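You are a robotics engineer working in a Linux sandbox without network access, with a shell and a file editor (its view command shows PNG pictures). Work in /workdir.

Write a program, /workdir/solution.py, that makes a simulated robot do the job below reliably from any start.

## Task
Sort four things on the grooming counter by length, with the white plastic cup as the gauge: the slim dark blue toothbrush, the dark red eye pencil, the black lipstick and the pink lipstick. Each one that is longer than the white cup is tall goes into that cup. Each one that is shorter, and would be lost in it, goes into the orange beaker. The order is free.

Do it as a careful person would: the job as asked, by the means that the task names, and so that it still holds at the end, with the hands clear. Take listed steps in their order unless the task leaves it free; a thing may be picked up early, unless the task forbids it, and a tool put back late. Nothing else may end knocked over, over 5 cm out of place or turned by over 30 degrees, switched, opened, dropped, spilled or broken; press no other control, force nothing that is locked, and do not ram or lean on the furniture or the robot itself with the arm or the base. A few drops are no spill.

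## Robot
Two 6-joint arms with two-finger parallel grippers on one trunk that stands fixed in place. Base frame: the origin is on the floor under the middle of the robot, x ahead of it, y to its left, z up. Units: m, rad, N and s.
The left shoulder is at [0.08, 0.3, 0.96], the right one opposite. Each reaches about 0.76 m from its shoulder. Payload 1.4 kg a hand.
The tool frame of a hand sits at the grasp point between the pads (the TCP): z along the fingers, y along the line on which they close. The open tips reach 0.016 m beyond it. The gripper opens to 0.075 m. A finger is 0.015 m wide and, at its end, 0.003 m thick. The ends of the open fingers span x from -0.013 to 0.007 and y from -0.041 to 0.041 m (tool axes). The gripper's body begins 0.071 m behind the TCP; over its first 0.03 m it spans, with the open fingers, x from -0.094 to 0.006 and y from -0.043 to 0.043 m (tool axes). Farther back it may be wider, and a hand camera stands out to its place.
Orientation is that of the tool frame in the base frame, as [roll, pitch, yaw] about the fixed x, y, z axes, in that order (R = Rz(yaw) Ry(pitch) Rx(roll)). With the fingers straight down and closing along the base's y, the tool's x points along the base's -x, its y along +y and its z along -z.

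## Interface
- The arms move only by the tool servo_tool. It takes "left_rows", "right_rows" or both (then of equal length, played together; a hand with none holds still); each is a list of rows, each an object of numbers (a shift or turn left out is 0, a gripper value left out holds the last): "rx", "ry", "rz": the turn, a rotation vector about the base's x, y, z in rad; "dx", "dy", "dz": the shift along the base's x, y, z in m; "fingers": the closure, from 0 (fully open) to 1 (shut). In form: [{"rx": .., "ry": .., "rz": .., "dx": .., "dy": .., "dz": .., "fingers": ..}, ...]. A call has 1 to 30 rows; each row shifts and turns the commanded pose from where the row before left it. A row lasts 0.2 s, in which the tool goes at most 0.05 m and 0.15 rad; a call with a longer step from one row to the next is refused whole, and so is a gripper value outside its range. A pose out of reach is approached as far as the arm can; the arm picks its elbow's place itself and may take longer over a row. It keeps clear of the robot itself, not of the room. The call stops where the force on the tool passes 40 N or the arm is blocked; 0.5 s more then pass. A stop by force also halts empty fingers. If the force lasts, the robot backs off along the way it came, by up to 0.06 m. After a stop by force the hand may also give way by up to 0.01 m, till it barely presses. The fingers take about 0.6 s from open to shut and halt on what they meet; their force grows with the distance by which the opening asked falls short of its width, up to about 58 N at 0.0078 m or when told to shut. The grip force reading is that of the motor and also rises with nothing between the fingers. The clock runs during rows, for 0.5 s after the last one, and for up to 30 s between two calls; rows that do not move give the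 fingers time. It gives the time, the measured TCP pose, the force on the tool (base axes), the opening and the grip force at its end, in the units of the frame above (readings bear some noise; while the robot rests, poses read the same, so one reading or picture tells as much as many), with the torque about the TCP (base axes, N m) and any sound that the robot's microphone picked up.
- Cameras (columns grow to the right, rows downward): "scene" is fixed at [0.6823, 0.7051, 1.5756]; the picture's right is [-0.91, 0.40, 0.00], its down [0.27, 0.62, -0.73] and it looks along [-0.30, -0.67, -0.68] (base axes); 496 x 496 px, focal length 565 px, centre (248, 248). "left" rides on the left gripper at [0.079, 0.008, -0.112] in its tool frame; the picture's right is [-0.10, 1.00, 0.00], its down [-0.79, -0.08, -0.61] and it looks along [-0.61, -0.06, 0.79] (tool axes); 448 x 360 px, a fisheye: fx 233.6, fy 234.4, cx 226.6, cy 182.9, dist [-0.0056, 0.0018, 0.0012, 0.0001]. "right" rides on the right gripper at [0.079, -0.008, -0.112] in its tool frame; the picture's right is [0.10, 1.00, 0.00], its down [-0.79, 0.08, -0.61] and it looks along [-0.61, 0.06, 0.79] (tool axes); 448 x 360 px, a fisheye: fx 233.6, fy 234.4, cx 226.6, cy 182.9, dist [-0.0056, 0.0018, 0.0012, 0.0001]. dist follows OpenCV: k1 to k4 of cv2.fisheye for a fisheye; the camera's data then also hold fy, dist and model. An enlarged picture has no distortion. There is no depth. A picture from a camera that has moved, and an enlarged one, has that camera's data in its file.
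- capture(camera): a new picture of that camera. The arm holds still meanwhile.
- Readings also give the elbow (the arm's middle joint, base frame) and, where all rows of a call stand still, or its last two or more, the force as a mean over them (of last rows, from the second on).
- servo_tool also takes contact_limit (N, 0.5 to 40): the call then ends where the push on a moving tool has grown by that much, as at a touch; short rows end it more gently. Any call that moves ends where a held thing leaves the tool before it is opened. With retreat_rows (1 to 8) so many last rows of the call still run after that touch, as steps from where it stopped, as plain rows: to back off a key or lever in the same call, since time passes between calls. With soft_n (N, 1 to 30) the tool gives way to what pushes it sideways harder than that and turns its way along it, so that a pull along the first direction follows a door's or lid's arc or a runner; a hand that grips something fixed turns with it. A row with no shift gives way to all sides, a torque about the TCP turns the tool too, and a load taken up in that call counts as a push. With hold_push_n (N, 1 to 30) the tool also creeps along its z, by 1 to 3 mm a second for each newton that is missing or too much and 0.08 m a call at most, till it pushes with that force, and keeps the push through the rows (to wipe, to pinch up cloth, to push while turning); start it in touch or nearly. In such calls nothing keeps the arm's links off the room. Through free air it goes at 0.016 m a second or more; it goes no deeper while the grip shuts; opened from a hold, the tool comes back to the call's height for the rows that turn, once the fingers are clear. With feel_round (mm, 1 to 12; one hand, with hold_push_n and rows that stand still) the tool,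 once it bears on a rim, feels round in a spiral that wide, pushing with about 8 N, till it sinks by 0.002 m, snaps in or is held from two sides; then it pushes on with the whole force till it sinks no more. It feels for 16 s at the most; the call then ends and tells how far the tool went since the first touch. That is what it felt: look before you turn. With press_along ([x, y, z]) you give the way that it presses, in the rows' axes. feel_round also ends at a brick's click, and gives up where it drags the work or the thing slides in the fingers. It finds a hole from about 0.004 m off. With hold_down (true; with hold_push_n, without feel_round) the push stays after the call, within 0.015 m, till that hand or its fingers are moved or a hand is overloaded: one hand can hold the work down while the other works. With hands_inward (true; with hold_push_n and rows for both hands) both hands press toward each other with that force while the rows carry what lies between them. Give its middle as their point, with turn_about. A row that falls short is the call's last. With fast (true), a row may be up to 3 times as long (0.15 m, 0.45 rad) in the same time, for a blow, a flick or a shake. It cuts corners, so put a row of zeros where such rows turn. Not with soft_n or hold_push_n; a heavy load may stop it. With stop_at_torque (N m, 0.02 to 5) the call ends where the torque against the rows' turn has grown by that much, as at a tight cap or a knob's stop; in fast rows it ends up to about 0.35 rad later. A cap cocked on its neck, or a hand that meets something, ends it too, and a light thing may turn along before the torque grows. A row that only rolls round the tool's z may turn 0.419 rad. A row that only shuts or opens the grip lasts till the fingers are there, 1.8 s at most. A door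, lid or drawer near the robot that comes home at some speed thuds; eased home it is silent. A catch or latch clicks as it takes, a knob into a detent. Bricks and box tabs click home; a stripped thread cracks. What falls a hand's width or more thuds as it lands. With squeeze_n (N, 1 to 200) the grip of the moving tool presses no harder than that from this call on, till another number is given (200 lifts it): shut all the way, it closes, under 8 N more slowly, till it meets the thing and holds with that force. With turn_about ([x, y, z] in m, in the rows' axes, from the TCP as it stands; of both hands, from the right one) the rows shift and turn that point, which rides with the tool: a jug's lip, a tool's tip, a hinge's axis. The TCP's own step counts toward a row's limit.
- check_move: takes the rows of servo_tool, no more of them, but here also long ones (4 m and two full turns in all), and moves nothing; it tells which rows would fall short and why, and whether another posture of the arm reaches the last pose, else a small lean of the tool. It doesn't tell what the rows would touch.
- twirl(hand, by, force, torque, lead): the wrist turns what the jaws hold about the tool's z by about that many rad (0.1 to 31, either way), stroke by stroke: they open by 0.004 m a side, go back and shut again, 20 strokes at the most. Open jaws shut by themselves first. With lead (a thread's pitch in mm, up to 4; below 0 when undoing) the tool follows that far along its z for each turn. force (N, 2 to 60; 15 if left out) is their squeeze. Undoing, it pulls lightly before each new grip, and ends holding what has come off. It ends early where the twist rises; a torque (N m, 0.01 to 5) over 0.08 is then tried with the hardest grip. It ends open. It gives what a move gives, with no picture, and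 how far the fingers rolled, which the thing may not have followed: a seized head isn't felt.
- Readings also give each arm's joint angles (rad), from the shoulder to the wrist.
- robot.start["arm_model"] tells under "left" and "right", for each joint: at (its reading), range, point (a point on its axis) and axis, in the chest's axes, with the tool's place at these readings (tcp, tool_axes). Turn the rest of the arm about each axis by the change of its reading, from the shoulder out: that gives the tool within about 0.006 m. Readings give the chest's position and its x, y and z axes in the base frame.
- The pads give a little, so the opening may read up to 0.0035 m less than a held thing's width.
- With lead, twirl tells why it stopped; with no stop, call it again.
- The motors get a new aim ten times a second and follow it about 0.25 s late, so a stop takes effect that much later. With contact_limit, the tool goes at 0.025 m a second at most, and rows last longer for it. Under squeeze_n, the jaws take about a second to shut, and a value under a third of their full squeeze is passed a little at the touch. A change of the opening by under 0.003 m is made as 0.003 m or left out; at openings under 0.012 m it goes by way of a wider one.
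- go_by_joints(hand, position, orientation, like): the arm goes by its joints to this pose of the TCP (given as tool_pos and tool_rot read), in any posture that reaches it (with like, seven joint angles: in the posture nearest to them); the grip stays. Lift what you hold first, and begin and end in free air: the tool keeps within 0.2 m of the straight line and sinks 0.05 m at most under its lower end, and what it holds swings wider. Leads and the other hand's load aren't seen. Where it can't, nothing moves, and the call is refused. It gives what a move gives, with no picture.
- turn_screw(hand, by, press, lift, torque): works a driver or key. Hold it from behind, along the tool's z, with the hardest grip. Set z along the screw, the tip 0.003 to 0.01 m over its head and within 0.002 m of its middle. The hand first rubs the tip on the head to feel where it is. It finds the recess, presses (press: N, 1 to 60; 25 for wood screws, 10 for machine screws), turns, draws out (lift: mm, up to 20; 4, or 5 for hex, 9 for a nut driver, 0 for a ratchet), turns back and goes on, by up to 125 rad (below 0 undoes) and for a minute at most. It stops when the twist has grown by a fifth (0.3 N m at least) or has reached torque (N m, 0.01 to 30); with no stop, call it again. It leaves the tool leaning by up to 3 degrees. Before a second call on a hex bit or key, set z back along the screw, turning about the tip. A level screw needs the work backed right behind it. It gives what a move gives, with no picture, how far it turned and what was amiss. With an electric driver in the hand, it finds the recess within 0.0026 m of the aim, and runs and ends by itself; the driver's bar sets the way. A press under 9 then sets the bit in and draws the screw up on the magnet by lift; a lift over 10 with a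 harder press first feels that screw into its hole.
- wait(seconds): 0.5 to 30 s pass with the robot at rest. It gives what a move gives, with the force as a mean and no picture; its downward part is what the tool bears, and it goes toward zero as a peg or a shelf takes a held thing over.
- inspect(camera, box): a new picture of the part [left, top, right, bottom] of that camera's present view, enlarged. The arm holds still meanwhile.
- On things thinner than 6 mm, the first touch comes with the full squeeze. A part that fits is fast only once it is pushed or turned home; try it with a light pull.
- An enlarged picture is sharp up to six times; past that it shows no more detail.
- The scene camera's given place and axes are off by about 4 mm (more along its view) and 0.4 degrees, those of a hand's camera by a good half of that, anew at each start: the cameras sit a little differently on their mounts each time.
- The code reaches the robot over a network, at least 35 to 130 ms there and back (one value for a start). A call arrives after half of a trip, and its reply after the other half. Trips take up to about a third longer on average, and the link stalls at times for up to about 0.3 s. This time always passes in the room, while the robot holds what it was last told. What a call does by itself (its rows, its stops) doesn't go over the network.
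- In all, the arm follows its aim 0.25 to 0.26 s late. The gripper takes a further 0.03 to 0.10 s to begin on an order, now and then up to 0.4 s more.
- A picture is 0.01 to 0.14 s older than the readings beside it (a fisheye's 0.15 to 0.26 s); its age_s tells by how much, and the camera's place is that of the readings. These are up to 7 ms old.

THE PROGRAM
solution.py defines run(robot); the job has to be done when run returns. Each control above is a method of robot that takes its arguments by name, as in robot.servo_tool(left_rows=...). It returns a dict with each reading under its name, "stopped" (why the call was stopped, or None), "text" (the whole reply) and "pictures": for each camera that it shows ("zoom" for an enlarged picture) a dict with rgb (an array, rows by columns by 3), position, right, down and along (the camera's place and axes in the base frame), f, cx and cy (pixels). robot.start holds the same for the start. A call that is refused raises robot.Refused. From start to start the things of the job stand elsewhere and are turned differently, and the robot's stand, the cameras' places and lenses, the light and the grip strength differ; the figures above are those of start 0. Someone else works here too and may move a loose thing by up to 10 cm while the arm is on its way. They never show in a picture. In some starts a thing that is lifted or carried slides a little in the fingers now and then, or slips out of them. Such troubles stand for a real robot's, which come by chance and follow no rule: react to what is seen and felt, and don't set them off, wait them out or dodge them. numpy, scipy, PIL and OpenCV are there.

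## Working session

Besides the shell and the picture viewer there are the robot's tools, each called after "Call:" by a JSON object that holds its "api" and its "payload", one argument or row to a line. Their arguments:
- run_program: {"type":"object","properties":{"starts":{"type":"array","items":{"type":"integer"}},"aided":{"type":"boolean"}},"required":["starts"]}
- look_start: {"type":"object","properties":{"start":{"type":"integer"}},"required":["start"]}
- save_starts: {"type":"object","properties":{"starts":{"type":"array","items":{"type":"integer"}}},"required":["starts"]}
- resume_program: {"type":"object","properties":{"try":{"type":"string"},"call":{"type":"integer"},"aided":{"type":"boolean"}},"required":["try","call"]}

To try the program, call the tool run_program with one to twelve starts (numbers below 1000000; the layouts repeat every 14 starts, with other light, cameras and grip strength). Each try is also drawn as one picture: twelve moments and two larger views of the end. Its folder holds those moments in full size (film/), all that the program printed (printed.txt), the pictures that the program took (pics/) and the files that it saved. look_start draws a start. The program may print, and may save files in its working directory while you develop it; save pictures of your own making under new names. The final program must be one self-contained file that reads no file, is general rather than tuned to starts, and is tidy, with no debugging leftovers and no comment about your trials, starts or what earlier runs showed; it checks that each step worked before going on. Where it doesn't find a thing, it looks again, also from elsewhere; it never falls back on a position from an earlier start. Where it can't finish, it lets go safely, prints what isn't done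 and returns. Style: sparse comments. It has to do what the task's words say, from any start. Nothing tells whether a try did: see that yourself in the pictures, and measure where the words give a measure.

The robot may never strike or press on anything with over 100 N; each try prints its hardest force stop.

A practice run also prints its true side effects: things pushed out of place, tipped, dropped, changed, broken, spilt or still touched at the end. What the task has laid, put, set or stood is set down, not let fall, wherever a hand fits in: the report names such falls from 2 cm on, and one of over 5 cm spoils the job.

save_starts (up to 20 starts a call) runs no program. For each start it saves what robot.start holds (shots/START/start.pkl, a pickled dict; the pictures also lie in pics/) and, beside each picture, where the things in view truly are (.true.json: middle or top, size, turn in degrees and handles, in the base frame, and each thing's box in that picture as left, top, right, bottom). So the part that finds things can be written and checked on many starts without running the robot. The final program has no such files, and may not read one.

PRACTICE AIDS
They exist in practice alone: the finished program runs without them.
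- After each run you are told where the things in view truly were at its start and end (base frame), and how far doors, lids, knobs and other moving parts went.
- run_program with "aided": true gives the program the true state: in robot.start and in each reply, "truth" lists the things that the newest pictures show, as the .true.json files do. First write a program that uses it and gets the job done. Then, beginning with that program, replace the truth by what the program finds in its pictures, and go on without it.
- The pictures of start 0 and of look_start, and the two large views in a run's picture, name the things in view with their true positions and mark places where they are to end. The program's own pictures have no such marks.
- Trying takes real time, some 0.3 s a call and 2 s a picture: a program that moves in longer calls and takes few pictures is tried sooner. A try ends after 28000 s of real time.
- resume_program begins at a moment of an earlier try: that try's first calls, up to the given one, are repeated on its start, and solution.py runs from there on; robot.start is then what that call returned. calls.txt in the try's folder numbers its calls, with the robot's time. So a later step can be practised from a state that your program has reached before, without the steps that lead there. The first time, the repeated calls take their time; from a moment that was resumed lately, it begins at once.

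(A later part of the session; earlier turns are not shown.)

```bash
cd /workdir && cat src/p1.py src/p2.py
```

```text
"""Sorts the grooming things by length: those longer than the white cup is tall go into it, the rest into the beaker.

One Kalman filter holds the things' poses and the errors of arms and cameras, and is corrected by fitting outlines
to every picture. Grasps, insertions and paths are searched anew against that model before each step.
"""
from dataclasses import dataclass

import cv2
import numpy as np
from scipy.spatial.transform import Rotation

X, Y, Z = np.eye(3)
TOP = 0.85
OPENING = 0.075


# ---------------------------------------------------------------- geometry

def unit(v):
    return v / col(norm(v) + 1e-12)


def dot(a, b):
    return np.einsum("...k,...k", a, b)


def norm(v):
    return np.sqrt(dot(v, v))


def col(v):
    return np.asarray(v, float)[..., None]


def ramp(x, low, high):
    return np.clip((x - low) / (high - low), 0, 1)


def turn(vector):
    vector = np.asarray(vector, float)
    return Rotation.from_rotvec(vector.reshape(-1, 3)).as_matrix().reshape(vector.shape + (3,))


def about(axis, angle):
    return turn(col(angle) * axis)


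def rotvec(R):
    return Rotation.from_matrix(R.reshape(-1, 3, 3)).as_rotvec().reshape(R.shape[:-1])


def flip(R):
    return np.swapaxes(R, -1, -2)


def apply(R, v):
    return (R @ col(v))[..., 0]


def level(heading):
    return col(np.cos(heading)) * X + col(np.sin(heading)) * Y


def across(axis):
    first = unit(np.cross(axis, [0.31, 0.52, 0.8]))
    return first, unit(np.cross(axis, first))


def facing(heading, pitch, roll=0.0):
    """Tool orientation with the fingers pitched outward from straight down."""
    return about(Z, heading) @ about(Y, np.pi - np.asarray(pitch)) @ about(Z, roll)


def resample(rows, at, to):
    return np.stack([np.interp(to, at, column) for column in rows.T], 1)


def minimise(cost, low, high, rng, seeds=None, count=400, rounds=6, spread=0.15):
    """Random search that narrows in on its best samples; cost takes rows of parameters."""
    low, high = np.array(low, float), np.array(high, float)
    points = rng.uniform(low, high, (3 * count, len(low))) if seeds is None else np.atleast_2d(seeds)
    values = cost(points)
    for k in range(rounds):
        best = np.argsort(values)[:max(3, count // (10 + 8 * k))]
        noise = rng.normal(0, spread * 0.65 ** k, (count, len(low))) * (rng.random((count, len(low))) < 0.7)
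        fresh = np.clip(points[rng.choice(best, count)] + noise * (high - low), low, high)
        points, values = np.vstack([points[best], fresh]), np.r_[values[best], cost(fresh)]
    return points[values.argmin()], values.min()


# ---------------------------------------------------------------- the arm's build

UPPER, FORE, BEND, WRIST = 0.264, np.hypot(0.245, 0.06), np.arctan2(0.06, 0.245), 0.074
WRIST_TO_TCP = np.array([0.044, 0, 0.1663])
FLANGE = about(Y, np.pi / 2)
JOINT_LOW = np.array([-2.5, -1.53, 0.38, -1.536, 0.035, -2.059])
JOINT_HIGH = np.array([2.5, 2.059, 3.05, 1.536, 3.107, 2.059])
FINGER_TIP = np.array([[0.007, 0.016], [-0.008, 0.016]])
# The finger's outline in the hand camera: x, distance outward from the pad, z.
FINGER_EDGE = np.array([[6.5, 21.8, -49], [6.5, 6.7, -13], [6.5, 1.9, 13.5], [4, 0, 15.2], [-8, 0, 13.2],
                        [-25, 0, -10.1], [-50, 0, -48.9]]) / 1000


def root(side):
    return np.array([0.06, 0.3 * side, 0.96])


def forward(side, q):
    """TCP position and orientation, and a point on each joint's axis with that axis."""
    heading = about(Z, -side * q[..., 0])
    fore = heading @ about(Y, q[..., 1] + q[..., 2] - np.pi / 2)
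    wrist = fore @ about(Y, q[..., 3])
    link = wrist @ about(Z, side * (q[..., 4] - np.pi / 2))
    R = link @ about(X, -side * q[..., 5]) @ FLANGE
    shoulder = root(side) + 0.02 * heading[..., 0]
    elbow = shoulder + UPPER * (heading @ about(Y, q[..., 1]))[..., 2]
    joint = elbow + fore @ [0.245, 0, 0.06]
    centre = joint + WRIST * wrist[..., 0]
    points = np.stack([shoulder - 0.02 * heading[..., 0], shoulder, elbow, joint, centre, centre], -2)
    axes = np.stack([-side * heading[..., 2], *[heading[..., 1]] * 3, side * wrist[..., 2], -side * link[..., 0]], -2)
    return centre + R @ WRIST_TO_TCP, R, points, axes


def inverse(side, p, R):
    """Joint angles; past full stretch the elbow angle runs on below its limit."""
    centre = p - R @ WRIST_TO_TCP - root(side)
    heading = np.arctan2(centre[..., 1], centre[..., 0])
    M = about(Z, -heading) @ R @ FLANGE.T
    dip = np.arctan2(-M[..., 2, 0], M[..., 0, 0])
    r = norm(centre[..., :2]) - 0.02 - WRIST * np.cos(dip)
    z = centre[..., 2] + WRIST * np.sin(dip)
    c = (r * r + z * z - UPPER ** 2 - FORE ** 2) / (2 * UPPER * FORE)
    bend = np.arccos(np.clip(c, -1, 1)) - np.maximum(c - 1, 0)
    lift = np.arctan2(r, z) - np.arctan2(FORE * np.sin(bend), UPPER + FORE * np.cos(bend))
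    elbow = bend + BEND
    return np.stack([-side * heading, lift, elbow, dip - lift - elbow + np.pi / 2,
                     np.pi / 2 + side * np.arcsin(np.clip(M[..., 1, 0], -1, 1)),
                     -side * np.arctan2(-M[..., 1, 2], M[..., 1, 1])], -1)


def hand_balls():
    """Balls that fill the shut hand: x, y, z in the tool frame, radius, and how y moves with the opening."""
    fingers = []
    for z in (0.013, 0.007, 0.0, -0.008, -0.018, -0.03, -0.043, -0.056):
        half = np.interp(z, [-0.05, -0.013, 0.016], [0.012, 0.0045, 0.002])
        radius = max(half, 0.003)
        back = np.interp(z, [-0.06, -0.051, -0.036, 0.016], [-0.098, -0.088, -0.053, -0.008])
        for x in np.linspace(0.007 - radius, back + radius, 3 if z > 0.005 else 4):
            fingers += [(x, s * half, z, radius, s / 2) for s in (1, -1)]
    body = [(x, y, -0.075, 0.018, 0) for x in (-0.08, -0.044, -0.008) for y in (-0.03, 0, 0.03)]
    motor = [(-0.044, 0, z, 0.036, 0) for z in (-0.11, -0.145, -0.18)] + [(-0.075, 0, -0.103, 0.024, 0)]
    camera = [(0.087, 0, -0.122, 0.024, 0)] + [(x, 0, -0.126, 0.012, 0) for x in (0.0, 0.025, 0.05)]
    return np.array(fingers + body + motor + camera)


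HAND = hand_balls()
RADII = np.r_[HAND[:, 3], [0.045] * 12]
BEHIND_TIPS = np.r_[HAND[:, 2] < -0.025, [True] * 12]


def arm_balls(side, q, width):
    """Centres of the balls that fill hand and arm."""
    p, R, points, axes = forward(side, q)
    hand = HAND[:, :3] + col(col(width) * HAND[:, 4]) * Y
    steps = col([0.2, 0.4, 0.6, 0.8, 1.0])
    links = [points[..., [k], :] * (1 - steps) + points[..., [k + 1], :] * steps for k in (1, 2)]
    wrist = points[..., [4], :] + side * axes[..., [4], :] * col([0.03, 0.07])
    return np.concatenate([p[..., None, :] + hand @ flip(R), wrist, *links], -2)


def wrist_load(side, q):
    """Gravity's torque on each joint, by which the wrist sags."""
    p, R, points, axes = forward(side, q)
    weight = np.cross((p + R @ [-0.04, 0, -0.11])[..., None, :] - points, -6.9 * Z)
    weight[..., 3, :] += np.cross(points[..., 4, :] - points[..., 3, :], -6.1 * Z)
    return dot(weight, axes) * [0, 0, 0, 1, 1, 0]


# ---------------------------------------------------------------- the things

@dataclass(eq=False)
class Thing:
    """A solid of revolution; a part is (colour, from, its radius, to, its radius) along the axis from the foot."""
    name: str
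    length: float
    radius: float
    parts: list
    grip: tuple = ()
    wall: tuple = ()
    slot: slice = None
    foot: np.ndarray = None
    axis: np.ndarray = None
    known: bool = False
    seen: bool = False
    gone: bool = False
    place: object = None
    fell_at: np.ndarray = None

    @property
    def size(self):
        return self.length * norm(self.axis)

    @property
    def middle(self):
        return self.foot + self.axis * self.length / 2

    @property
    def ends(self):
        return self.foot + self.axis * col([0, self.length])

    @property
    def lies(self):
        return bool(abs(unit(self.axis)[2]) < 0.3)

    @property
    def slim(self):
        return self.length > 15 * self.radius

    @property
    def dark(self):
        return self.parts[0][0] == "black"

    def reversed(self, foot, axis):
        return foot + axis * self.length, -axis

    def lower_end(self, foot, axis):
        return foot + axis * self.length * (axis[2] < 0)

    def at_rest(self, foot, axis):
        """The pose in which it settles on the counter from this one."""
        middle, flat = foot + axis * self.length / 2, abs(unit(axis)[2]) < 0.7
        axis = unit(axis * (X + Y if flat else Z)) * norm(axis)
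        middle[2] = TOP + (self.radius if flat else self.size / 2)
        return middle - axis * self.length / 2, axis

    def contains(self, point):
        offset = point - self.foot
        height = offset[..., 2]
        return (height < self.size) & (norm(offset[..., :2]) < np.interp(height, [0, self.size], self.wall[:2]))

    def fell_near(self, vessel):
        return self.fell_at is not None and norm((self.fell_at - vessel.foot)[:2]) < 0.07 + self.length / 2


def make_things():
    """Nominal shapes; each thing's true size is measured from the pictures."""
    return [
        Thing("white cup", 0.096, 0.0435,
              [("plain", 0.094, 0.0427, 0.096, 0.0427), ("plain", 0.002, 0.0323, 0.086, 0.039)],
              wall=(0.031, 0.040, 0.0035)),
        Thing("orange beaker", 0.08, 0.0445, [("orange", 0.0005, 0.0347, 0.08, 0.0447)], wall=(0.033, 0.043, 0.002)),
        Thing("pink lipstick", 0.072, 0.01, [("pink", 0.0003, 0.0096, 0.0703, 0.0098)], grip=(0.056, 0.063)),
        Thing("black lipstick", 0.072, 0.01, [("black", 0.0003, 0.0095, 0.0703, 0.0096)], grip=(0.056, 0.063)),
        Thing("eye pencil", 0.13, 0.0037,
              [("red", 0, 0.0039, 0.119, 0.0039), ("wood", 0.12, 0.003, 0.126, 0.002)], grip=(0.097, 0.109)),
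        Thing("toothbrush", 0.186, 0.005,
              [("blue", 0.0035, 0.005, 0.0475, 0.0056), ("blue", 0.098, 0.0048, 0.155, 0.0026)], grip=(0.1, 0.125)),
    ]


def distance_to(thing, points, solid=False):
    """Distance of points from a thing's surface, or from a vessel's wall unless that is taken as solid."""
    offset = points - thing.foot
    along = offset @ unit(thing.axis)
    out = np.sqrt(np.maximum(np.einsum("...k,...k", offset, offset) - along ** 2, 0))
    length = thing.size
    if thing.wall and not solid:
        low, high, half = thing.wall
        return np.hypot(out - low - (high - low) * ramp(along, 0, length), along - np.clip(along, 0, length)) - half
    out, beyond = out - thing.radius, np.abs(along - length / 2) - length / 2
    return np.hypot(np.maximum(out, 0), np.maximum(beyond, 0)) + np.minimum(np.maximum(out, beyond), 0)


# ---------------------------------------------------------------- the filter and the arms

class Filter:
    def __init__(self, size=76):
        self.x, self.P, self.used = np.zeros(size), np.eye(size), 0

    def add(self, mean, sd):
        slot = slice(self.used, self.used + len(mean))
        self.used = slot.stop
        self.reset(slot, mean, np.diag(sd))
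        return slot

    def reset(self, slot, mean, spread):
        self.P[slot], self.P[:, slot] = 0, 0
        self.x[slot] = mean
        self.loosen(slot, spread)

    def loosen(self, slot, spread):
        """Adds uncertainty; each row of spread is one standard deviation in some direction."""
        self.P[slot, slot] += spread.T @ spread + 1e-10 * np.eye(spread.shape[1])


class Arm:
    """Its errors in the filter: joint zeros (6), base shift and turn (6), wrist sag (2), camera mount (3)."""
    MEAN = np.array([0, 4, 0, 18, 0, 0, 3.5, 0, 0, 0, -8, 0, 5, 7.5, 0, 0, 0]) / 1000
    SD = np.array([7, 10, 10, 30, 25, 50, 5, 3.5, 3, 6, 6, 2, 3.5, 4.5, 2, 2, 2.5]) / 1000
    BACKLASH = np.array([-2.6, -0.7, -0.2, -0.3, -1.1, -0.7]) / 1000
    FRICTION = np.array([3.3, 12, 8, 7, 4, 5]) / 1000

    def __init__(self, robot, name, side, belief):
        self.robot, self.name, self.side, self.belief = robot, name, side, belief
        self.slot = belief.add(self.MEAN, self.SD)
        self.errors = belief.x[self.slot]
        self.way = np.zeros(6)
        self.read(robot.start)
        self.aim = self.p, self.R

    def read(self, reply):
        self.p = np.array(reply[self.name + "_tool_pos"])
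        self.R = Rotation.from_euler("xyz", reply[self.name + "_tool_rot"]).as_matrix()
        self.q = inverse(self.side, self.p, self.R)
        self.width = reply[self.name + "_width"]

    def offsets(self, q, way):
        return self.errors[:6] + wrist_load(self.side, q) * np.r_[0, 0, 0, self.errors[12:14], 0] + self.BACKLASH * way

    def tool(self):
        """Where the tool truly is."""
        p, R = forward(self.side, self.q + self.offsets(self.q, self.way))[:2]
        lean = turn(self.errors[9:12])
        return root(self.side) + self.errors[6:9] + lean @ (p - root(self.side)), lean @ R

    def joints_for(self, p, R):
        """The joint readings at which the tool truly has this pose."""
        lean = turn(self.errors[9:12])
        q = inverse(self.side, root(self.side) + (p - root(self.side) - self.errors[6:9]) @ lean, lean.T @ R)
        return q - self.offsets(q, 0)

    def sensitivity(self, point):
        """How a point that rides on the tool shifts and turns with each error."""
        R, points, axes = forward(self.side, self.q)[1:]
        joints = np.hstack([np.cross(axes, point - points), axes])
        base = np.block([[np.eye(3), np.zeros((3, 3))], [np.cross(np.eye(3), point - root(self.side)), np.eye(3)]])
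        sag = (joints * col(wrist_load(self.side, self.q)))[3:5]
        return np.vstack([joints, base, sag, np.hstack([R.T, np.zeros((3, 3))])]).T

    def balls(self):
        return arm_balls(self.side, inverse(self.side, *self.tool()), self.width)

    def play(self, rows, **options):
        """Runs rows; False if they were cut short."""
        for k in range(0, len(rows), 30):
            reply = self.robot.servo_tool(**{self.name + "_rows": rows[k:k + 30]}, **options)
            self.read(reply)
            if reply["stopped"] or any("out of reach" in key for key in reply):
                self.aim, self.way = (self.p, self.R), np.zeros(6)
                return False
        return True

    def follow(self, path, pace, relative=False):
        """Goes from where it is through these joint angles, leading each joint by the lag that its friction makes."""
        path = np.vstack([self.q, np.clip(path, JOINT_LOW + 0.03, JOINT_HIGH - 0.03)])
        path = resample(path, np.arange(len(path)), np.linspace(0, len(path) - 1, 20 * len(path)))
        p, R = forward(self.side, path)[:2]
        effort = np.maximum(norm(np.diff(p, axis=0)), norm(rotvec(R[1:] @ flip(R[:-1]))) / 3.5)
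        effort = np.r_[0, np.cumsum(effort + 1e-9)]
        t = np.linspace(0, 1, int(1.3 * effort[-1] / pace) + 3)
        path = resample(path, effort, effort[-1] * t * t * (3 - 2 * t))
        ways, turning = [self.way], path[0]
        for q in path[1:]:
            moved = np.abs(q - turning) > 0.0007
            ways.append(np.where(moved, np.sign(q - turning), ways[-1]))
            turning = np.where(moved, q, turning)
        p, R = forward(self.side, path + self.FRICTION * ways)[:2]
        p += 0.0012 * Z
        if relative:
            p += self.aim[0] - p[0]
        p[0], R[0] = self.aim
        rows = []
        for shift, spin in zip(np.diff(p, axis=0), rotvec(R[1:] @ flip(R[:-1]))):
            count = int(max(norm(shift) / 0.045, norm(spin) / 0.14)) + 1
            rows += [dict(zip(("dx", "dy", "dz", "rx", "ry", "rz"), (np.r_[shift, spin] / count).tolist()))] * count
        self.aim, self.way = (p[-1], R[-1]), ways[-1]
        self.belief.loosen(self.slot, np.eye(17)[:6] * 0.0015 * min(1, np.sqrt(effort[-1] / 0.2)))
        return self.play(rows + [{}])

    def glide(self, p, R, pace=0.012, within=0.01):
        """Goes through these true poses, then corrects a miss of the last one by more than within."""
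        path = self.joints_for(p, R).reshape(-1, 6)
        done = self.follow(path, pace)
        for _ in range(2):
            if done and norm(forward(self.side, path[-1])[0] - self.p) > within:
                done = self.follow(path[-1:], pace, relative=True)
        return done

    def shift(self, offset, pace=0.012):
        p, R = self.tool()
        return self.glide(p + col(np.linspace(0.2, 1, 5)) * offset, R, pace, np.inf)

    def open_to(self, width):
        return self.play([{"fingers": float(np.clip(1 - width / OPENING, 0, 1))}] + [{}])

    def shut(self):
        return self.play([{"fingers": 1.0}] + [{}] * 2, squeeze_n=20)


# ---------------------------------------------------------------- pictures

def sample(image, pixels):
    flat = pixels.reshape(-1, 2).astype(np.float32)
    grid = np.resize(flat, (len(flat) // 1000 + 1, 1000, 2))
    values = cv2.remap(image, grid, None, cv2.INTER_LINEAR, borderMode=cv2.BORDER_REPLICATE)
    return values.reshape(-1, *image.shape[2:])[:len(flat)].reshape(pixels.shape[:-1] + image.shape[2:])


def outline(part, foot, axis, eye, sides, ends):
    """Points on a part's outline as seen from eye, their outward normals, places along the axis and radii."""
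    colour, s0, r0, s1, r1 = part
    rim = s1 - s0 < r0 / 4
    sides *= not rim
    foot, axis = foot[..., None, :], axis[..., None, :]
    a, slope = unit(axis), (r1 - r0) / (s1 - s0)
    ray = foot + s0 * axis - eye
    height = dot(ray, a)
    away = ray - col(height) * a
    limb = np.arccos(np.clip((slope * height - r0) / (norm(away) + 1e-9), -1, 1))
    steps, arc = (np.arange(sides) + 0.5) / max(sides, 1), (2 * np.arange(ends) + 1) / ends - 1
    far, near = limb * arc, np.pi + (np.pi - limb) * arc
    angle = np.concatenate([limb + 0 * steps, -limb + 0 * steps, np.where(height > 0, far, near),
                            np.where(height + s1 - s0 < 0, far, near)], -1)
    share = np.r_[steps, steps, np.zeros(ends), np.ones(ends)]
    if colour == "plain" and not rim:
        angle, share = angle[..., :-ends], share[:-ends]
    s, r = s0 + (s1 - s0) * share, r0 + (r1 - r0) * share
    radial = col(np.cos(angle)) * unit(away) + col(np.sin(angle)) * np.cross(a, unit(away))
    points = foot + col(s) * axis + col(r) * radial
    on_side = col(np.arange(len(s)) < 2 * sides)
    normals = unit(np.cross(np.where(on_side, a + slope * radial, np.cross(a, radial)), points - eye))
    return points, normals * col(np.sign(dot(normals, radial))), s, r


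class View:
    """A picture, its colours relative to the counter's, and its camera's pose as the filter has it."""

    def __init__(self, picture, world, arm=None):
        self.world, self.arm = world, arm
        u, _, vt = np.linalg.svd(np.c_[picture["right"], picture["down"], picture["along"]])
        self.given = np.array(picture["position"], float), u @ vt
        self.focal = np.array([picture["f"], picture.get("fy", picture["f"])])
        self.centre = np.array([picture["cx"], picture["cy"]]) - 0.5
        self.fisheye = picture["dist"] if picture.get("model") == "fisheye" else None
        light = np.log(cv2.GaussianBlur(picture["rgb"].astype(np.float32), (0, 0), 0.7) + 8)
        self.tones = np.dstack([light[..., 0] - light[..., 1], light[..., 2] - light[..., 1], light.mean(2)])
        self.shape = np.array(light.shape[1::-1])
        self.locate()
        if arm not in world.counter_tone:
            pixels = self.project(np.stack(np.mgrid[0.48:0.72:0.006, -0.45:0.45:0.006, TOP:TOP + 1], -1).reshape(-1, 3))
            tones = sample(self.tones, pixels[self.within(pixels)])
            world.counter_tone[arm] = np.median(tones[tones[:, 2] > np.percentile(tones[:, 2], 90) - 0.6], 0)
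        self.tones -= world.counter_tone[arm]
        red, blue, light = cv2.split(self.tones)
        rose, tint = ramp(blue + 0.15 * red, 0, 0.08), np.hypot(red, blue)
        self.colours = {
            "pink": rose * ramp(red, 0.18, 0.32) * ramp(red, 0.62, 0.52),
            "red": rose * ramp(red + blue, 0.12, 0.26) * ramp(red, 0.04, 0.12) * ramp(light, -0.15, -0.35),
            "wood": ramp(red - blue, 0.08, 0.24) * ramp(blue, 0, -0.06),
            "orange": ramp(red, 0.2, 0.36) * ramp(-blue - 0.1 * red, 0, 0.06) * ramp(blue + 0.68 * red, 0, 0.06),
            "blue": ramp(blue - red, 0.25, 0.6) * ramp(blue, 0.15, 0.3),
            "black": ramp(light, -0.6, -1.0) * ramp(tint, 0.3, 0.2),
            "plain": ramp(tint, 0.26, 0.18) * ramp(light, -1.4, -1.0),
            "bare": ramp(tint, 0.13, 0.08) * ramp(light, -1.1, -0.8),
        }
        # The direction of edges, as a doubled angle, and how plainly they run that way.
        scale = max(1.5, 0.0025 * self.focal[0] / (0.25 if arm else 1.0))
        smooth = cv2.GaussianBlur(self.tones, (0, 0), scale / 3)
        gx, gy = (cv2.Sobel(smooth, -1, *order) * scale / 8 for order in ((1, 0), (0, 1)))
        xx, yy, xy = (cv2.GaussianBlur(dot(a, b), (0, 0), scale) for a, b in ((gx, gx), (gy, gy), (gx, gy)))
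        self.grain = np.dstack([xx - yy, 2 * xy]) / (xx + yy + 0.0008)[..., None]

    def locate(self):
        """Sets the camera's pose, and how it shifts and turns with each value in the filter."""
        x, (eye, axes) = self.world.belief.x, self.given
        self.slopes = np.zeros((6, len(x)))
        if self.arm:
            p, R = self.arm.tool()
            self.eye = p + R @ ((eye - self.arm.p) @ self.arm.R + self.arm.errors[14:])
            self.axes = R @ self.arm.R.T @ axes
            self.slopes[:, self.arm.slot] = self.arm.sensitivity(self.eye)
        else:
            self.eye, self.axes = eye + x[:3], turn(x[3:6]) @ axes
            self.slopes[:, :6] = np.eye(6)

    def project(self, points):
        d = (points - self.eye) @ self.axes
        if self.fisheye is None:
            return d[..., :2] / np.maximum(d[..., 2:], 1e-2) * self.focal + self.centre
        r = np.hypot(d[..., 0], d[..., 1]) + 1e-12
        angle = np.arctan2(r, d[..., 2])
        bent = angle * np.polyval(np.r_[self.fisheye[::-1], 1], angle * angle)
        return d[..., :2] * col(bent / r) * self.focal + self.centre

    def within(self, pixels):
        inside = np.all((pixels > 3) & (pixels < self.shape - 4), -1)
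        return inside if self.fisheye is None else inside & (norm(pixels - self.centre) < 240)

    def pixel(self, points):
        """How much of the room one pixel spans at these points."""
        return norm(points - self.eye) / self.focal[0]

    def shade(self):
        """Paints how far off the robot and each known thing stand at every pixel, to tell what they hide."""
        def depths(centres, radii, bias):
            image = np.full(self.shape[::-1], 9, np.float32)
            far = norm(centres - self.eye)
            pixels, sizes = self.project(centres), radii / self.pixel(centres) + 1.5
            for k in np.argsort(-far):
                if far[k] > 1.3 * radii[k] and np.abs(pixels[k]).max() < 3000:
                    cv2.circle(image, pixels[k].round().astype(int), round(sizes[k]), float(far[k] - bias), -1)
            return image

        self.depth, self.nearest = {}, {}
        for arm in self.world.arms:
            centres = arm.balls()
            own = norm(centres - self.eye) < 0.07
            self.depth[arm] = depths(centres[~own], RADII[~own] + (0.001 if arm is self.arm else 0.004), 0.015)
        for thing in self.world.things:
            if thing.known:
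                self.depth[thing] = depths(*thing_balls(thing), -0.004)

    def visible(self, points, pixels, itself=None):
        """Whether nothing hides these points; a black thing does not show in front of the black robot either."""
        if itself not in self.nearest:
            dark = itself is not None and itself.dark
            self.nearest[itself] = np.min([image * (image > 8) if dark and isinstance(owner, Arm) else image
                                           for owner, image in self.depth.items() if owner is not itself], 0)
        depth = self.nearest[itself]
        spot = np.clip(pixels.round().astype(int), 0, self.shape - 1)
        return self.within(pixels) & (norm(points - self.eye) < depth[spot[..., 1], spot[..., 0]])

    def support(self, thing, foot, axis, slack):
        """For poses of a thing: how much of its outline shows its colour, and how much of it is in sight."""
        found = sight = 0
        shares = np.sqrt([part[3] - part[1] + 8 * thing.radius * bool(thing.wall) for part in thing.parts])
        for part, share in zip(thing.parts, shares / shares.sum()):
            points, normals, _, r = outline(part, foot, axis, self.eye, 5, 6 if thing.wall else 1)
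            pixel = self.pixel(points)
            gap = 2.5 * pixel + slack
            inner = points - normals * col(np.minimum(gap, 0.85 * r))
            pixels = self.project(np.stack([inner, points + normals * col(gap)]))
            match, outside = sample(self.colours[part[0]], pixels)
            clear = self.visible(inner, pixels, thing)
            if part[0] == "plain":
                x, y = np.moveaxis(unit(pixels[1] - pixels[0]), -1, 0)
                doubled = np.stack([x * x - y * y, 2 * x * y], -1)
                match *= ramp(dot(sample(self.grain, pixels.mean(0)), doubled), 0.2, 0.8)
            else:
                match *= 1 - outside * clear[1]
            weight = (clear.all(0) if thing.dark else clear[0]) * ramp(r / pixel, 0.3, 2) * share / len(r)
            found, sight = found + dot(weight, match), sight + weight.sum(-1)
        return found - (0.4 * self.overrun(thing, foot, axis) if thing.slim else 0), sight

    def overrun(self, thing, foot, axis):
        """How much of the thing's colour runs on past its foot, as when a pose has it the wrong way round."""
        beyond = foot[..., None, :] - axis[..., None, :] * col(np.linspace(0.007, 0.038, 5))
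        sideways = unit(np.cross(axis, foot - self.eye))[..., None, :] * col(np.linspace(-1.2, 1.2, 5) * thing.radius)
        points = beyond[..., None, :] + sideways[..., None, :, :]
        pixels = self.project(points)
        return (sample(self.colours[thing.parts[0][0]], pixels) * self.visible(points, pixels, thing)).max(-1).mean(-1)

    def edges(self, colour, points, normals, reach):
        """Looks for the edge across each outline point: how far out it lies (px), its weight, and px per metre."""
        pixels = self.project(points)
        steps = (self.project(points[:, None] + 1e-4 * np.eye(3)) - pixels[:, None]) / 1e-4
        tangent = np.einsum("nk,nkj->nj", np.cross(normals, unit(points - self.eye)), steps)
        outward = unit(tangent[:, ::-1] * [1, -1])
        outward *= col(np.sign(dot(outward, np.einsum("nk,nkj->nj", normals, steps))))
        t = np.arange(-int(3 * reach) - 4, int(3 * reach) + 4.1, 0.5)
        line = pixels[:, None] + outward[:, None] * col(t)
        tones = sample(self.tones, line) * np.float32([1.5, 1.5, 1])
        strength = norm(tones[:, 6:-2] - tones[:, 2:-6])
        if colour == "plain":
            strength *= 0.6
        else:
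            match = sample(self.colours[colour], line)
            strength *= np.clip(match[:, :-8] - 0.8 * match[:, 8:], 0, 1)
        t = t[4:-4]
        votes = strength ** 3 * np.exp(-0.5 * (t / reach) ** 2)
        total = votes.sum(1) + 1e-12
        offset = votes @ t / total
        scatter = dot(votes, (t - col(offset)) ** 2) / total
        offset += 0.3 * (colour != "plain")
        weight = total / (total + 0.01) / (0.5 + scatter) / (1 + (offset / reach) ** 2)
        return offset, weight * self.within(pixels), np.einsum("nkj,nj->nk", steps, outward)

    def measure(self, thing, narrowing):
        """Rows for the filter from a thing's outline: slopes, offsets and weights."""
        for part in [part for part in thing.parts if part[0] != "wood"]:
            points, normals, s, r = outline(part, thing.foot, thing.axis, self.eye, 10, 12 if thing.wall else 3)
            clear = self.visible(points, self.project(points + normals * col(2 * self.pixel(points))), thing)
            reach = np.clip(narrowing * 0.004 / self.pixel(thing.middle), 1.2, 7)
            offset, weight, gain = self.edges(part[0], points, normals, reach)
            slopes = -np.c_[gain, np.cross(points - self.eye, gain)] @ self.slopes
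            slopes[:, thing.slot] += np.c_[gain, gain * col(s)]
            blur = 1 + (0.0006 / self.pixel(points)) ** 2
            yield slopes, offset, 0.3 * weight * clear * ramp(r / self.pixel(points), 0.3, 2) / blur

    def measure_fingers(self, narrowing):
        """Rows for the filter from the fingers' outline, which tell where the camera sits on the hand."""
        p, R = self.arm.tool()
        for side in (1, -1):
            corners = p + ((FINGER_EDGE + self.arm.width / 2 * Y) * [1, side, 1]) @ R.T
            shares = col([0.2, 0.5, 0.8])[:, None]
            points = (corners[:-1] + shares * np.diff(corners, axis=0)).reshape(-1, 3)
            normals = side * unit(np.cross(np.tile(np.diff(corners, axis=0), (3, 1)), self.eye - points))
            offset, weight, gain = self.edges("black", points, normals, max(1.2, 6 * narrowing))
            slopes = np.zeros((len(points), len(self.world.belief.x)))
            slopes[:, self.arm.slot][:, 14:] = -gain @ R
            yield slopes, offset, 0.3 * weight


def thing_balls(thing):
    if not thing.wall:
        steps = np.linspace(thing.radius, thing.length - thing.radius, 24)
        return thing.foot + col(steps) * thing.axis, np.full(24, thing.radius)
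    heights = np.linspace(0.006, thing.length - 0.006, 9)
    radii = np.interp(heights, [0, thing.length], thing.wall[:2]) - 0.003
    centres = thing.foot + col(heights) * thing.axis + col(radii) * level(np.linspace(0, 2 * np.pi, 28))[:, None]
    return centres.reshape(-1, 3), np.full(9 * 28, 0.006)
```

```bash
cd /workdir && cat src/p3.py
```

```text
# ---------------------------------------------------------------- the model of the counter

class World:
    """A thing's place is None on the counter, else the arm that holds it or the vessel that it is in."""
    CELL, CORNER, CELLS = 0.01, np.array([0.3, -0.75]), (70, 150)

    def __init__(self, robot):
        self.robot, self.rng = robot, np.random.default_rng(0)
        self.belief = Filter()
        self.belief.add(np.zeros(6), [0.004] * 3 + [0.006] * 3)
        self.arms = [Arm(robot, "left", 1.0, self.belief), Arm(robot, "right", -1.0, self.belief)]
        self.things = make_things()
        self.cup, self.beaker, *self.items = self.things
        for thing in self.things:
            thing.slot = self.belief.add(np.r_[0, 0, 0, Z], [0.01] * 5 + [0.06])
            thing.foot, thing.axis = np.split(self.belief.x[thing.slot], 2)
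        self.counter_tone, self.in_hand = {}, None
        self.survey, self.origin = [], {}
        self.edge = np.array([0.0, 0.0])
        self.clutter = np.zeros(self.CELLS)

    def put(self, thing, foot, axis, place=None):
        """Starts a thing's estimate afresh, as loose as its place leaves it; its size is kept."""
        along, slot = unit(thing.axis), thing.slot
        size_sd = np.sqrt(along @ self.belief.P[slot, slot][3:, 3:] @ along)
        a = unit(axis)
        spread = [np.r_[0, 0, 0, size_sd * a]]
        if place is not None:
            pivot = (place.tool()[0] - foot) @ a if isinstance(place, Arm) else thing.length / 2
            spread += [np.r_[0.004 * e, 0, 0, 0] for e in (X, Y, Z)] + [0.1 * np.r_[-pivot * e, e] for e in across(a)]
        else:
            spread += [np.r_[sd * e, 0, 0, 0] for sd, e in zip((0.008, 0.008, 0.0004), (X, Y, Z))]
            spread += [0.1 * np.r_[-np.cross(Z, a) * thing.length / 2, np.cross(Z, a)]]
        self.belief.reset(slot, np.r_[foot, axis], np.array(spread))
        thing.known, thing.place = True, place

    def evidence(self, views, thing, foot, axis):
        return np.sum([view.support(thing, foot, axis, 0.002) for view in views], 0)

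    def score(self, views, thing, foot, axis, place=None):
        """The share of the outline that fits; a small thing that may be anywhere needs more of it in sight."""
        found, sight = self.evidence(views, thing, foot, axis)
        return found / (sight + (0.2 if thing.wall or place else 0.5))

    def poses(self, thing, place, upright, params):
        """Foot and axis for rows of search parameters."""
        scale = norm(thing.axis)
        if isinstance(place, Arm):
            p, R = place.tool()
            axis = (col(np.sin(params[:, 2])) * X + col(np.cos(params[:, 2])) * Z) @ R.T
            return p - col(params[:, 0]) * axis + col(params[:, 1]) * np.cross(axis, R[:, 1]), axis * scale
        if place is not None:
            foot = place.foot + col(params[:, 0]) * level(params[:, 1]) + 0.008 * Z
            return foot, unit(Z + params[:, 2:] @ [X, Y]) * scale
        spot = params[:, :2] @ [X, Y] + TOP * Z
        if upright:
            return spot, Z * scale + 0 * spot
        axis = level(params[:, 2]) * scale
        return spot + thing.radius * Z - axis * thing.length / 2, axis

    def search_counter(self, views, thing, upright, around, radius):
        low = np.maximum(around[:2] - radius, [0.38, -0.7])
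        high = np.minimum(around[:2] + radius, [0.9, 0.7])
        colour, s0, _, s1, _ = thing.parts[0]
        z = TOP + ((s0 + s1) / 2 if upright else thing.radius)
        grid = np.stack(np.mgrid[low[0]:high[0]:0.003, low[1]:high[1]:0.003, z:z + 0.5], -1).reshape(-1, 3)
        hits = np.full(len(grid), 1e-6)
        for view in views:
            pixels = view.project(grid)
            hits += sample(view.colours[colour], pixels) * view.visible(grid, pixels, thing)
        count = 12000 if colour == "plain" else 2500 if upright else 6000
        heading = self.rng.uniform(-np.pi, np.pi, count)
        spots = grid[self.rng.choice(len(grid), count, p=hits ** 3 / (hits ** 3).sum())]
        if not upright:
            spots = spots + col(thing.length / 2 - self.rng.uniform(s0, s1, count)) * level(heading)
        seeds = np.c_[spots[:, :2], heading]
        low, high = seeds.min(0) - 0.02, seeds.max(0) + 0.02
        return self.refine(views, thing, None, upright, seeds, low, high, [0.008, 0.008, 0.1])

    def search_line(self, views, thing, foot, axis):
        """The best lying pose along this one's line."""
        middle = foot + axis * thing.length / 2 + col(np.linspace(-0.05, 0.05, 51)) * axis
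        seeds = np.c_[middle[:, :2], np.full(51, np.arctan2(axis[1], axis[0]))]
        low, high = seeds.min(0) - 0.1, seeds.max(0) + 0.1
        return self.refine(views, thing, None, False, seeds, low, high, [0.003, 0.003, 0.03])

    def confirm_ends(self, views, thing):
        """False, with the model put right, if a slim thing plainly lies the other way round and so ends elsewhere."""
        if thing.slim and thing.lies:
            pose = thing.foot, thing.axis
            same, other = (self.search_line(views, thing, *way) for way in (pose, thing.reversed(*pose)))
            if other[0] > same[0] + 0.015 and norm(other[1] - thing.ends[1]) > 0.025:
                self.put(thing, *other[1:])
                return False
        return True

    def oddness(self, thing, place, foot, axis):
        """How unlikely poses are, whatever the pictures show."""
        middle = foot + axis * thing.length / 2
        stick = foot[:, None] + axis[:, None] * col(np.linspace(0.03, 0.97, 8) * thing.length)
        if isinstance(place, Arm):
            change = norm(foot - thing.foot) + thing.length * norm(axis - thing.axis)
            return 0.1 * ramp(change, 0.005, 0.05) + ramp(norm(middle - place.tool()[0]) - thing.size / 2, 0, 0.03)
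        if place is not None:
            return (30 * np.maximum(0.7 * thing.radius - distance_to(place, stick).min(1), 0)
                    + 0.1 * ramp(norm(middle - thing.middle), 0.003, 0.015) * (not thing.slim))
        reach = np.min([norm((middle - root(arm.side))[:, :2]) for arm in self.arms], 0)
        value = 0.3 * ramp(reach, 0.72, 0.85) + 0.15 * (self.ground(middle) > 0) + (self.inset(middle) < -0.01)
        for vessel in (self.cup, self.beaker):
            if vessel.seen and not thing.wall:
                value += vessel.contains(stick).any(1)
        if thing.fell_at is not None:
            value += 0.2 * ramp(norm((middle - thing.fell_at)[:, :2]), 0.15, 0.5)
        elif thing.known and thing.place is None:
            value += 0.08 * (np.abs(axis[:, 2] - thing.axis[2]) > 0.5) + 0.03 * thing.slim * (axis @ thing.axis < 0)
            away = distance_to(thing, middle) if thing.slim else norm(middle - thing.middle)
            value -= 0.06 * ramp(away, 0.03, 0.005)
        if thing in self.origin:
            elsewhere = norm(middle - self.origin[thing]) > 0.6 * thing.length
            value += elsewhere * np.maximum(self.score(self.survey, thing, foot, axis) - 0.2, 0)
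        return value

    def refine(self, views, thing, place, upright, seeds, low, high, steps):
        def cost(params):
            foot, axis = self.poses(thing, place, upright, params)
            return self.oddness(thing, place, foot, axis) - self.score(views, thing, foot, axis, place)

        params, value = minimise(cost, low, high, self.rng, seeds, 250, 5, np.array(steps) / np.subtract(high, low))
        foot, axis = self.poses(thing, place, upright, params[None])
        return -value, foot[0], axis[0], place

    def search_vessel(self, views, thing, vessel):
        low, high = [0, -4, -1.5, -1.5], [vessel.wall[0] - thing.radius, 4, 1.5, 1.5]
        seeds = self.rng.uniform(low, high, (4000, 4))
        seeds[:, 2:] *= self.rng.random((4000, 1))
        return self.refine(views, thing, vessel, False, seeds, low, high, [0.005, 0.3, 0.1, 0.1])

    def search_hand(self, views, thing):
        """A held thing may have swung between the pads or slid down, but hardly up."""
        p, R = thing.place.tool()
        axis = unit(thing.axis) @ R
        angle = np.arctan2(axis[0], axis[2])
        now = np.array([(p - thing.foot) @ R @ axis, (thing.foot - p) @ R @ np.cross(axis, Y), angle])
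        span, sliding = np.array([0.018, 0.01, 0.7]), 0.013 * unit(thing.axis)[2] * X
        low, high = sliding - span, sliding + span
        seeds = now + self.rng.uniform(low, high, (2000, 3)) * self.rng.random((2000, 1))
        return self.refine(views, thing, thing.place, False, seeds, now + low, now + high, [0.004, 0.002, 0.06])

    def search(self, views, thing, wide):
        """The thing's likeliest pose: score, foot, axis and place. A change of place has to show more plainly."""
        if isinstance(thing.place, Arm):
            return self.search_hand(views, thing)
        found = []
        if thing.place is None or wide:
            anywhere = not thing.known or wide and thing.place is None
            around, radius = (np.zeros(3), 2.0) if anywhere else (thing.middle, 0.14)
            stances = [True] if thing.wall else [False] if thing.slim else [True, False]
            found += [self.search_counter(views, thing, upright, around, radius) for upright in stances]
            if thing.slim:
                found.append(self.search_line(views, thing, *thing.reversed(*found[0][1:3])))
        for vessel in (self.cup, self.beaker):
            if vessel is thing.place or wide and thing.fell_near(vessel):
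                value, *pose = self.search_vessel(views, thing, vessel)
                found.append((value + 0.15 * (vessel is thing.place), *pose))
        return max(found, key=lambda result: result[0])

    def recheck(self, views, things, wide):
        """Confirms each thing where it is thought to be; seeks it if it is wanted or that place is plainly empty."""
        for view in views:
            view.shade()
        for thing in things:
            found, sight = self.evidence(views, thing, thing.foot, thing.axis) * thing.known
            now = self.score(views, thing, thing.foot, thing.axis, thing.place) * thing.known
            held = isinstance(thing.place, Arm)
            thing.seen |= found > 0.45 * sight + 0.05
            if thing in wide or not thing.seen and (sight > 0.35 or not thing.known):
                value, foot, axis, place = self.search(views, thing, thing in wide)
                if value > (max(0.25, now + 0.02) if held else max(0.42, now + (0.03 if thing in wide else 0.12))):
                    for content in self.items:
                        if content.place is thing:
                            content.foot += foot - thing.foot
                    if thing.lies and not thing.slim and axis @ thing.axis < -0.5:
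                        foot, axis = thing.reversed(foot, axis)
                    self.put(thing, foot, axis, place)
                    thing.seen = True
                    for view in views:
                        view.shade()
            thing.gone = not thing.seen and found < 0.25 * sight - 0.1

    def align(self, view, fixed, things):
        """Finds a hand's pose roughly, by what its camera shows and where the fixed views show what it holds."""
        P = self.belief.P
        spread = np.linalg.cholesky(view.slopes @ P @ view.slopes.T + 1e-12 * np.eye(6))
        view.shade()

        def cost(params):
            shift, R = params @ spread.T[:, :3], turn(params @ spread.T[:, 3:])
            value = 0.008 * dot(params, params)
            for thing in things:
                ray = thing.foot - view.eye
                if thing.place is view.arm:
                    pose = view.eye + shift + R @ ray, R @ thing.axis
                    value -= 0.5 * sum(other.support(thing, *pose, 0.002)[0] for other in fixed)
                else:
                    value -= view.support(thing, view.eye + apply(flip(R), ray - shift), thing.axis @ R, 0.004)[0]
            return value

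        seeds = np.vstack([np.zeros(6), self.rng.normal(0, 1.2, (1500, 6))])
        params = minimise(cost, [-4] * 6, [4] * 6, self.rng, seeds, 200, 4, 0.06)[0]
        return P @ view.slopes.T @ np.linalg.solve(spread.T, params)

    def fit(self, views, start):
        """The filter's update from all outlines; start is the part of the present values that is only a guess."""
        belief = self.belief
        prior, information = belief.x - start, np.linalg.inv(belief.P)
        pairs, open_hands = [], [view for view in views if view.arm and view.arm.width > 0.07]
        for view in views:
            for thing in self.things:
                found, sight = view.support(thing, thing.foot, thing.axis, 0.004) if thing.seen else (0, 0)
                if found > 0.3 * sight + 0.03:
                    pairs.append((view, thing))
        for narrowing in (1, 0.8, 0.6, 0.4, 0.3, 0.2, 0.2):
            rows = [row for view, thing in pairs for row in view.measure(thing, narrowing)]
            rows += [row for view in open_hands for row in view.measure_fingers(narrowing)]
            H = information + sum(slopes.T @ (slopes * col(weight)) for slopes, _, weight in rows)
            pull = sum(slopes.T @ (offset * weight) for slopes, offset, weight in rows)
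            belief.x += np.linalg.solve(H, pull + information @ (prior - belief.x))
            for view in views:
                view.locate()
        belief.P = np.linalg.inv(H)

    def update(self, views, wide=()):
        """Takes in new pictures: first the fixed camera's, whose pose is the surest, then the hands'."""
        things = [t for t in self.things if t.place is None or t in wide]
        for thing in self.things:
            thing.seen = False
            self.belief.loosen(thing.slot, 0.0003 * np.eye(6)[:2])
        self.follow_hands()
        fixed = [view for view in views if not view.arm]
        guess = np.zeros_like(self.belief.x)
        before = {t: t.middle for t in things if t.known and t not in wide}
        sought = {t: t.known for t in things if t not in before}
        self.recheck(fixed, [t for t in things if t in before or not t.known], wide)
        self.fit(fixed, guess)
        wide = [*wide, *(t for t in before if norm(t.middle - before[t]) > 0.02)]
        for view in views:
            if view.arm:
                view.locate()
                guess[view.arm.slot] = self.align(view, fixed, [t for t in things if t.known])[view.arm.slot]
        self.belief.x += guess
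        self.follow_hands()
        for view in views:
            view.locate()
        self.recheck(views, things, wide)
        self.fit(views, guess)
        for thing, was_known in sought.items():
            found, sight = self.evidence(views, thing, thing.foot, thing.axis)
            if thing.place is None and found < 0.3 * sight:
                thing.seen, thing.known = False, was_known
        for thing in self.items:
            if isinstance(thing.place, Arm) and thing.seen:
                self.hold(thing, thing.place)

    def find_edge(self, views):
        """The counter's front edge: the line at the counter's height along which all views show one step in tone."""
        along = np.linspace(-0.45, 0.45, 120)

        def cost(params):
            line = col(params[:, :1] + params[:, 1:] * along) * X + col(along) * Y + TOP * Z
            value = 0.2 * params[:, 0]
            for view in views:
                inner, outer = (view.project(line + d * X) for d in (0.004, -0.004))
                weight = sample(view.colours["bare"], inner) * view.visible(line, inner) * view.visible(line, outer)
                step = np.clip(sample(view.tones, inner) - sample(view.tones, outer), -0.15, 0.15)
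                value += 0.12 * np.tanh(norm((step * col(weight)).sum(1)) / (weight.sum(1) + 10) / 0.12)
            return -value

        return minimise(cost, [0.35, -0.15], [0.55, 0.15], self.rng)[0]

    def map_counter(self, views):
        """Notes where the counter ends and how high other things stand; later searches discount what shows now."""
        self.survey, self.origin = views, {thing: thing.middle for thing in self.things if thing.known}
        self.edge = self.find_edge(views)
        cells = np.stack(np.indices(self.CELLS), -1) * self.CELL + self.CORNER
        points = (cells @ [X, Y])[:, :, None] + col(TOP + np.arange(12) * 0.02) * Z
        bare = other = False
        for view in views:
            pixels = view.project(points)
            visible, match = view.visible(points, pixels), sample(view.colours["bare"], pixels)
            bare, other = bare | visible & (match > 0.6), other | visible & (match < 0.3)
        height = 0.02 * np.cumprod(other & ~bare, 2).sum(2) * (self.inset(points[:, :, 0]) > 0.02)
        for thing in self.things:
            if thing.known:
                height[distance_to(thing, points[:, :, 0]) < (0.03 if thing.wall else 0.015)] = 0
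        self.clutter = cv2.dilate(height, np.ones((3, 3)))

    def inset(self, points):
        """How far points lie behind the counter's front edge."""
        return points[..., 0] - self.edge[0] - self.edge[1] * points[..., 1]

    def ground(self, points):
        cell = np.clip(((points[..., :2] - self.CORNER) / self.CELL + 0.5).astype(int), 0, np.subtract(self.CELLS, 1))
        return self.clutter[cell[..., 0], cell[..., 1]]

    def hold(self, thing, arm):
        p, R = arm.tool()
        thing.place, self.in_hand = arm, ((thing.foot - p) @ R, thing.axis @ R)

    def grip(self, thing, arm):
        """The closing pads draw the thing into the plane midway between them."""
        self.hold(thing, arm)
        foot, axis = self.in_hand
        self.in_hand = foot * (X + Z), unit(axis * (X + Z)) * norm(axis)

    def carried(self, arm):
        p, R = arm.tool()
        return p + R @ self.in_hand[0], R @ self.in_hand[1]

    def follow_hands(self):
        for thing in self.items:
            if isinstance(thing.place, Arm):
                self.put(thing, *self.carried(thing.place), thing.place)
```

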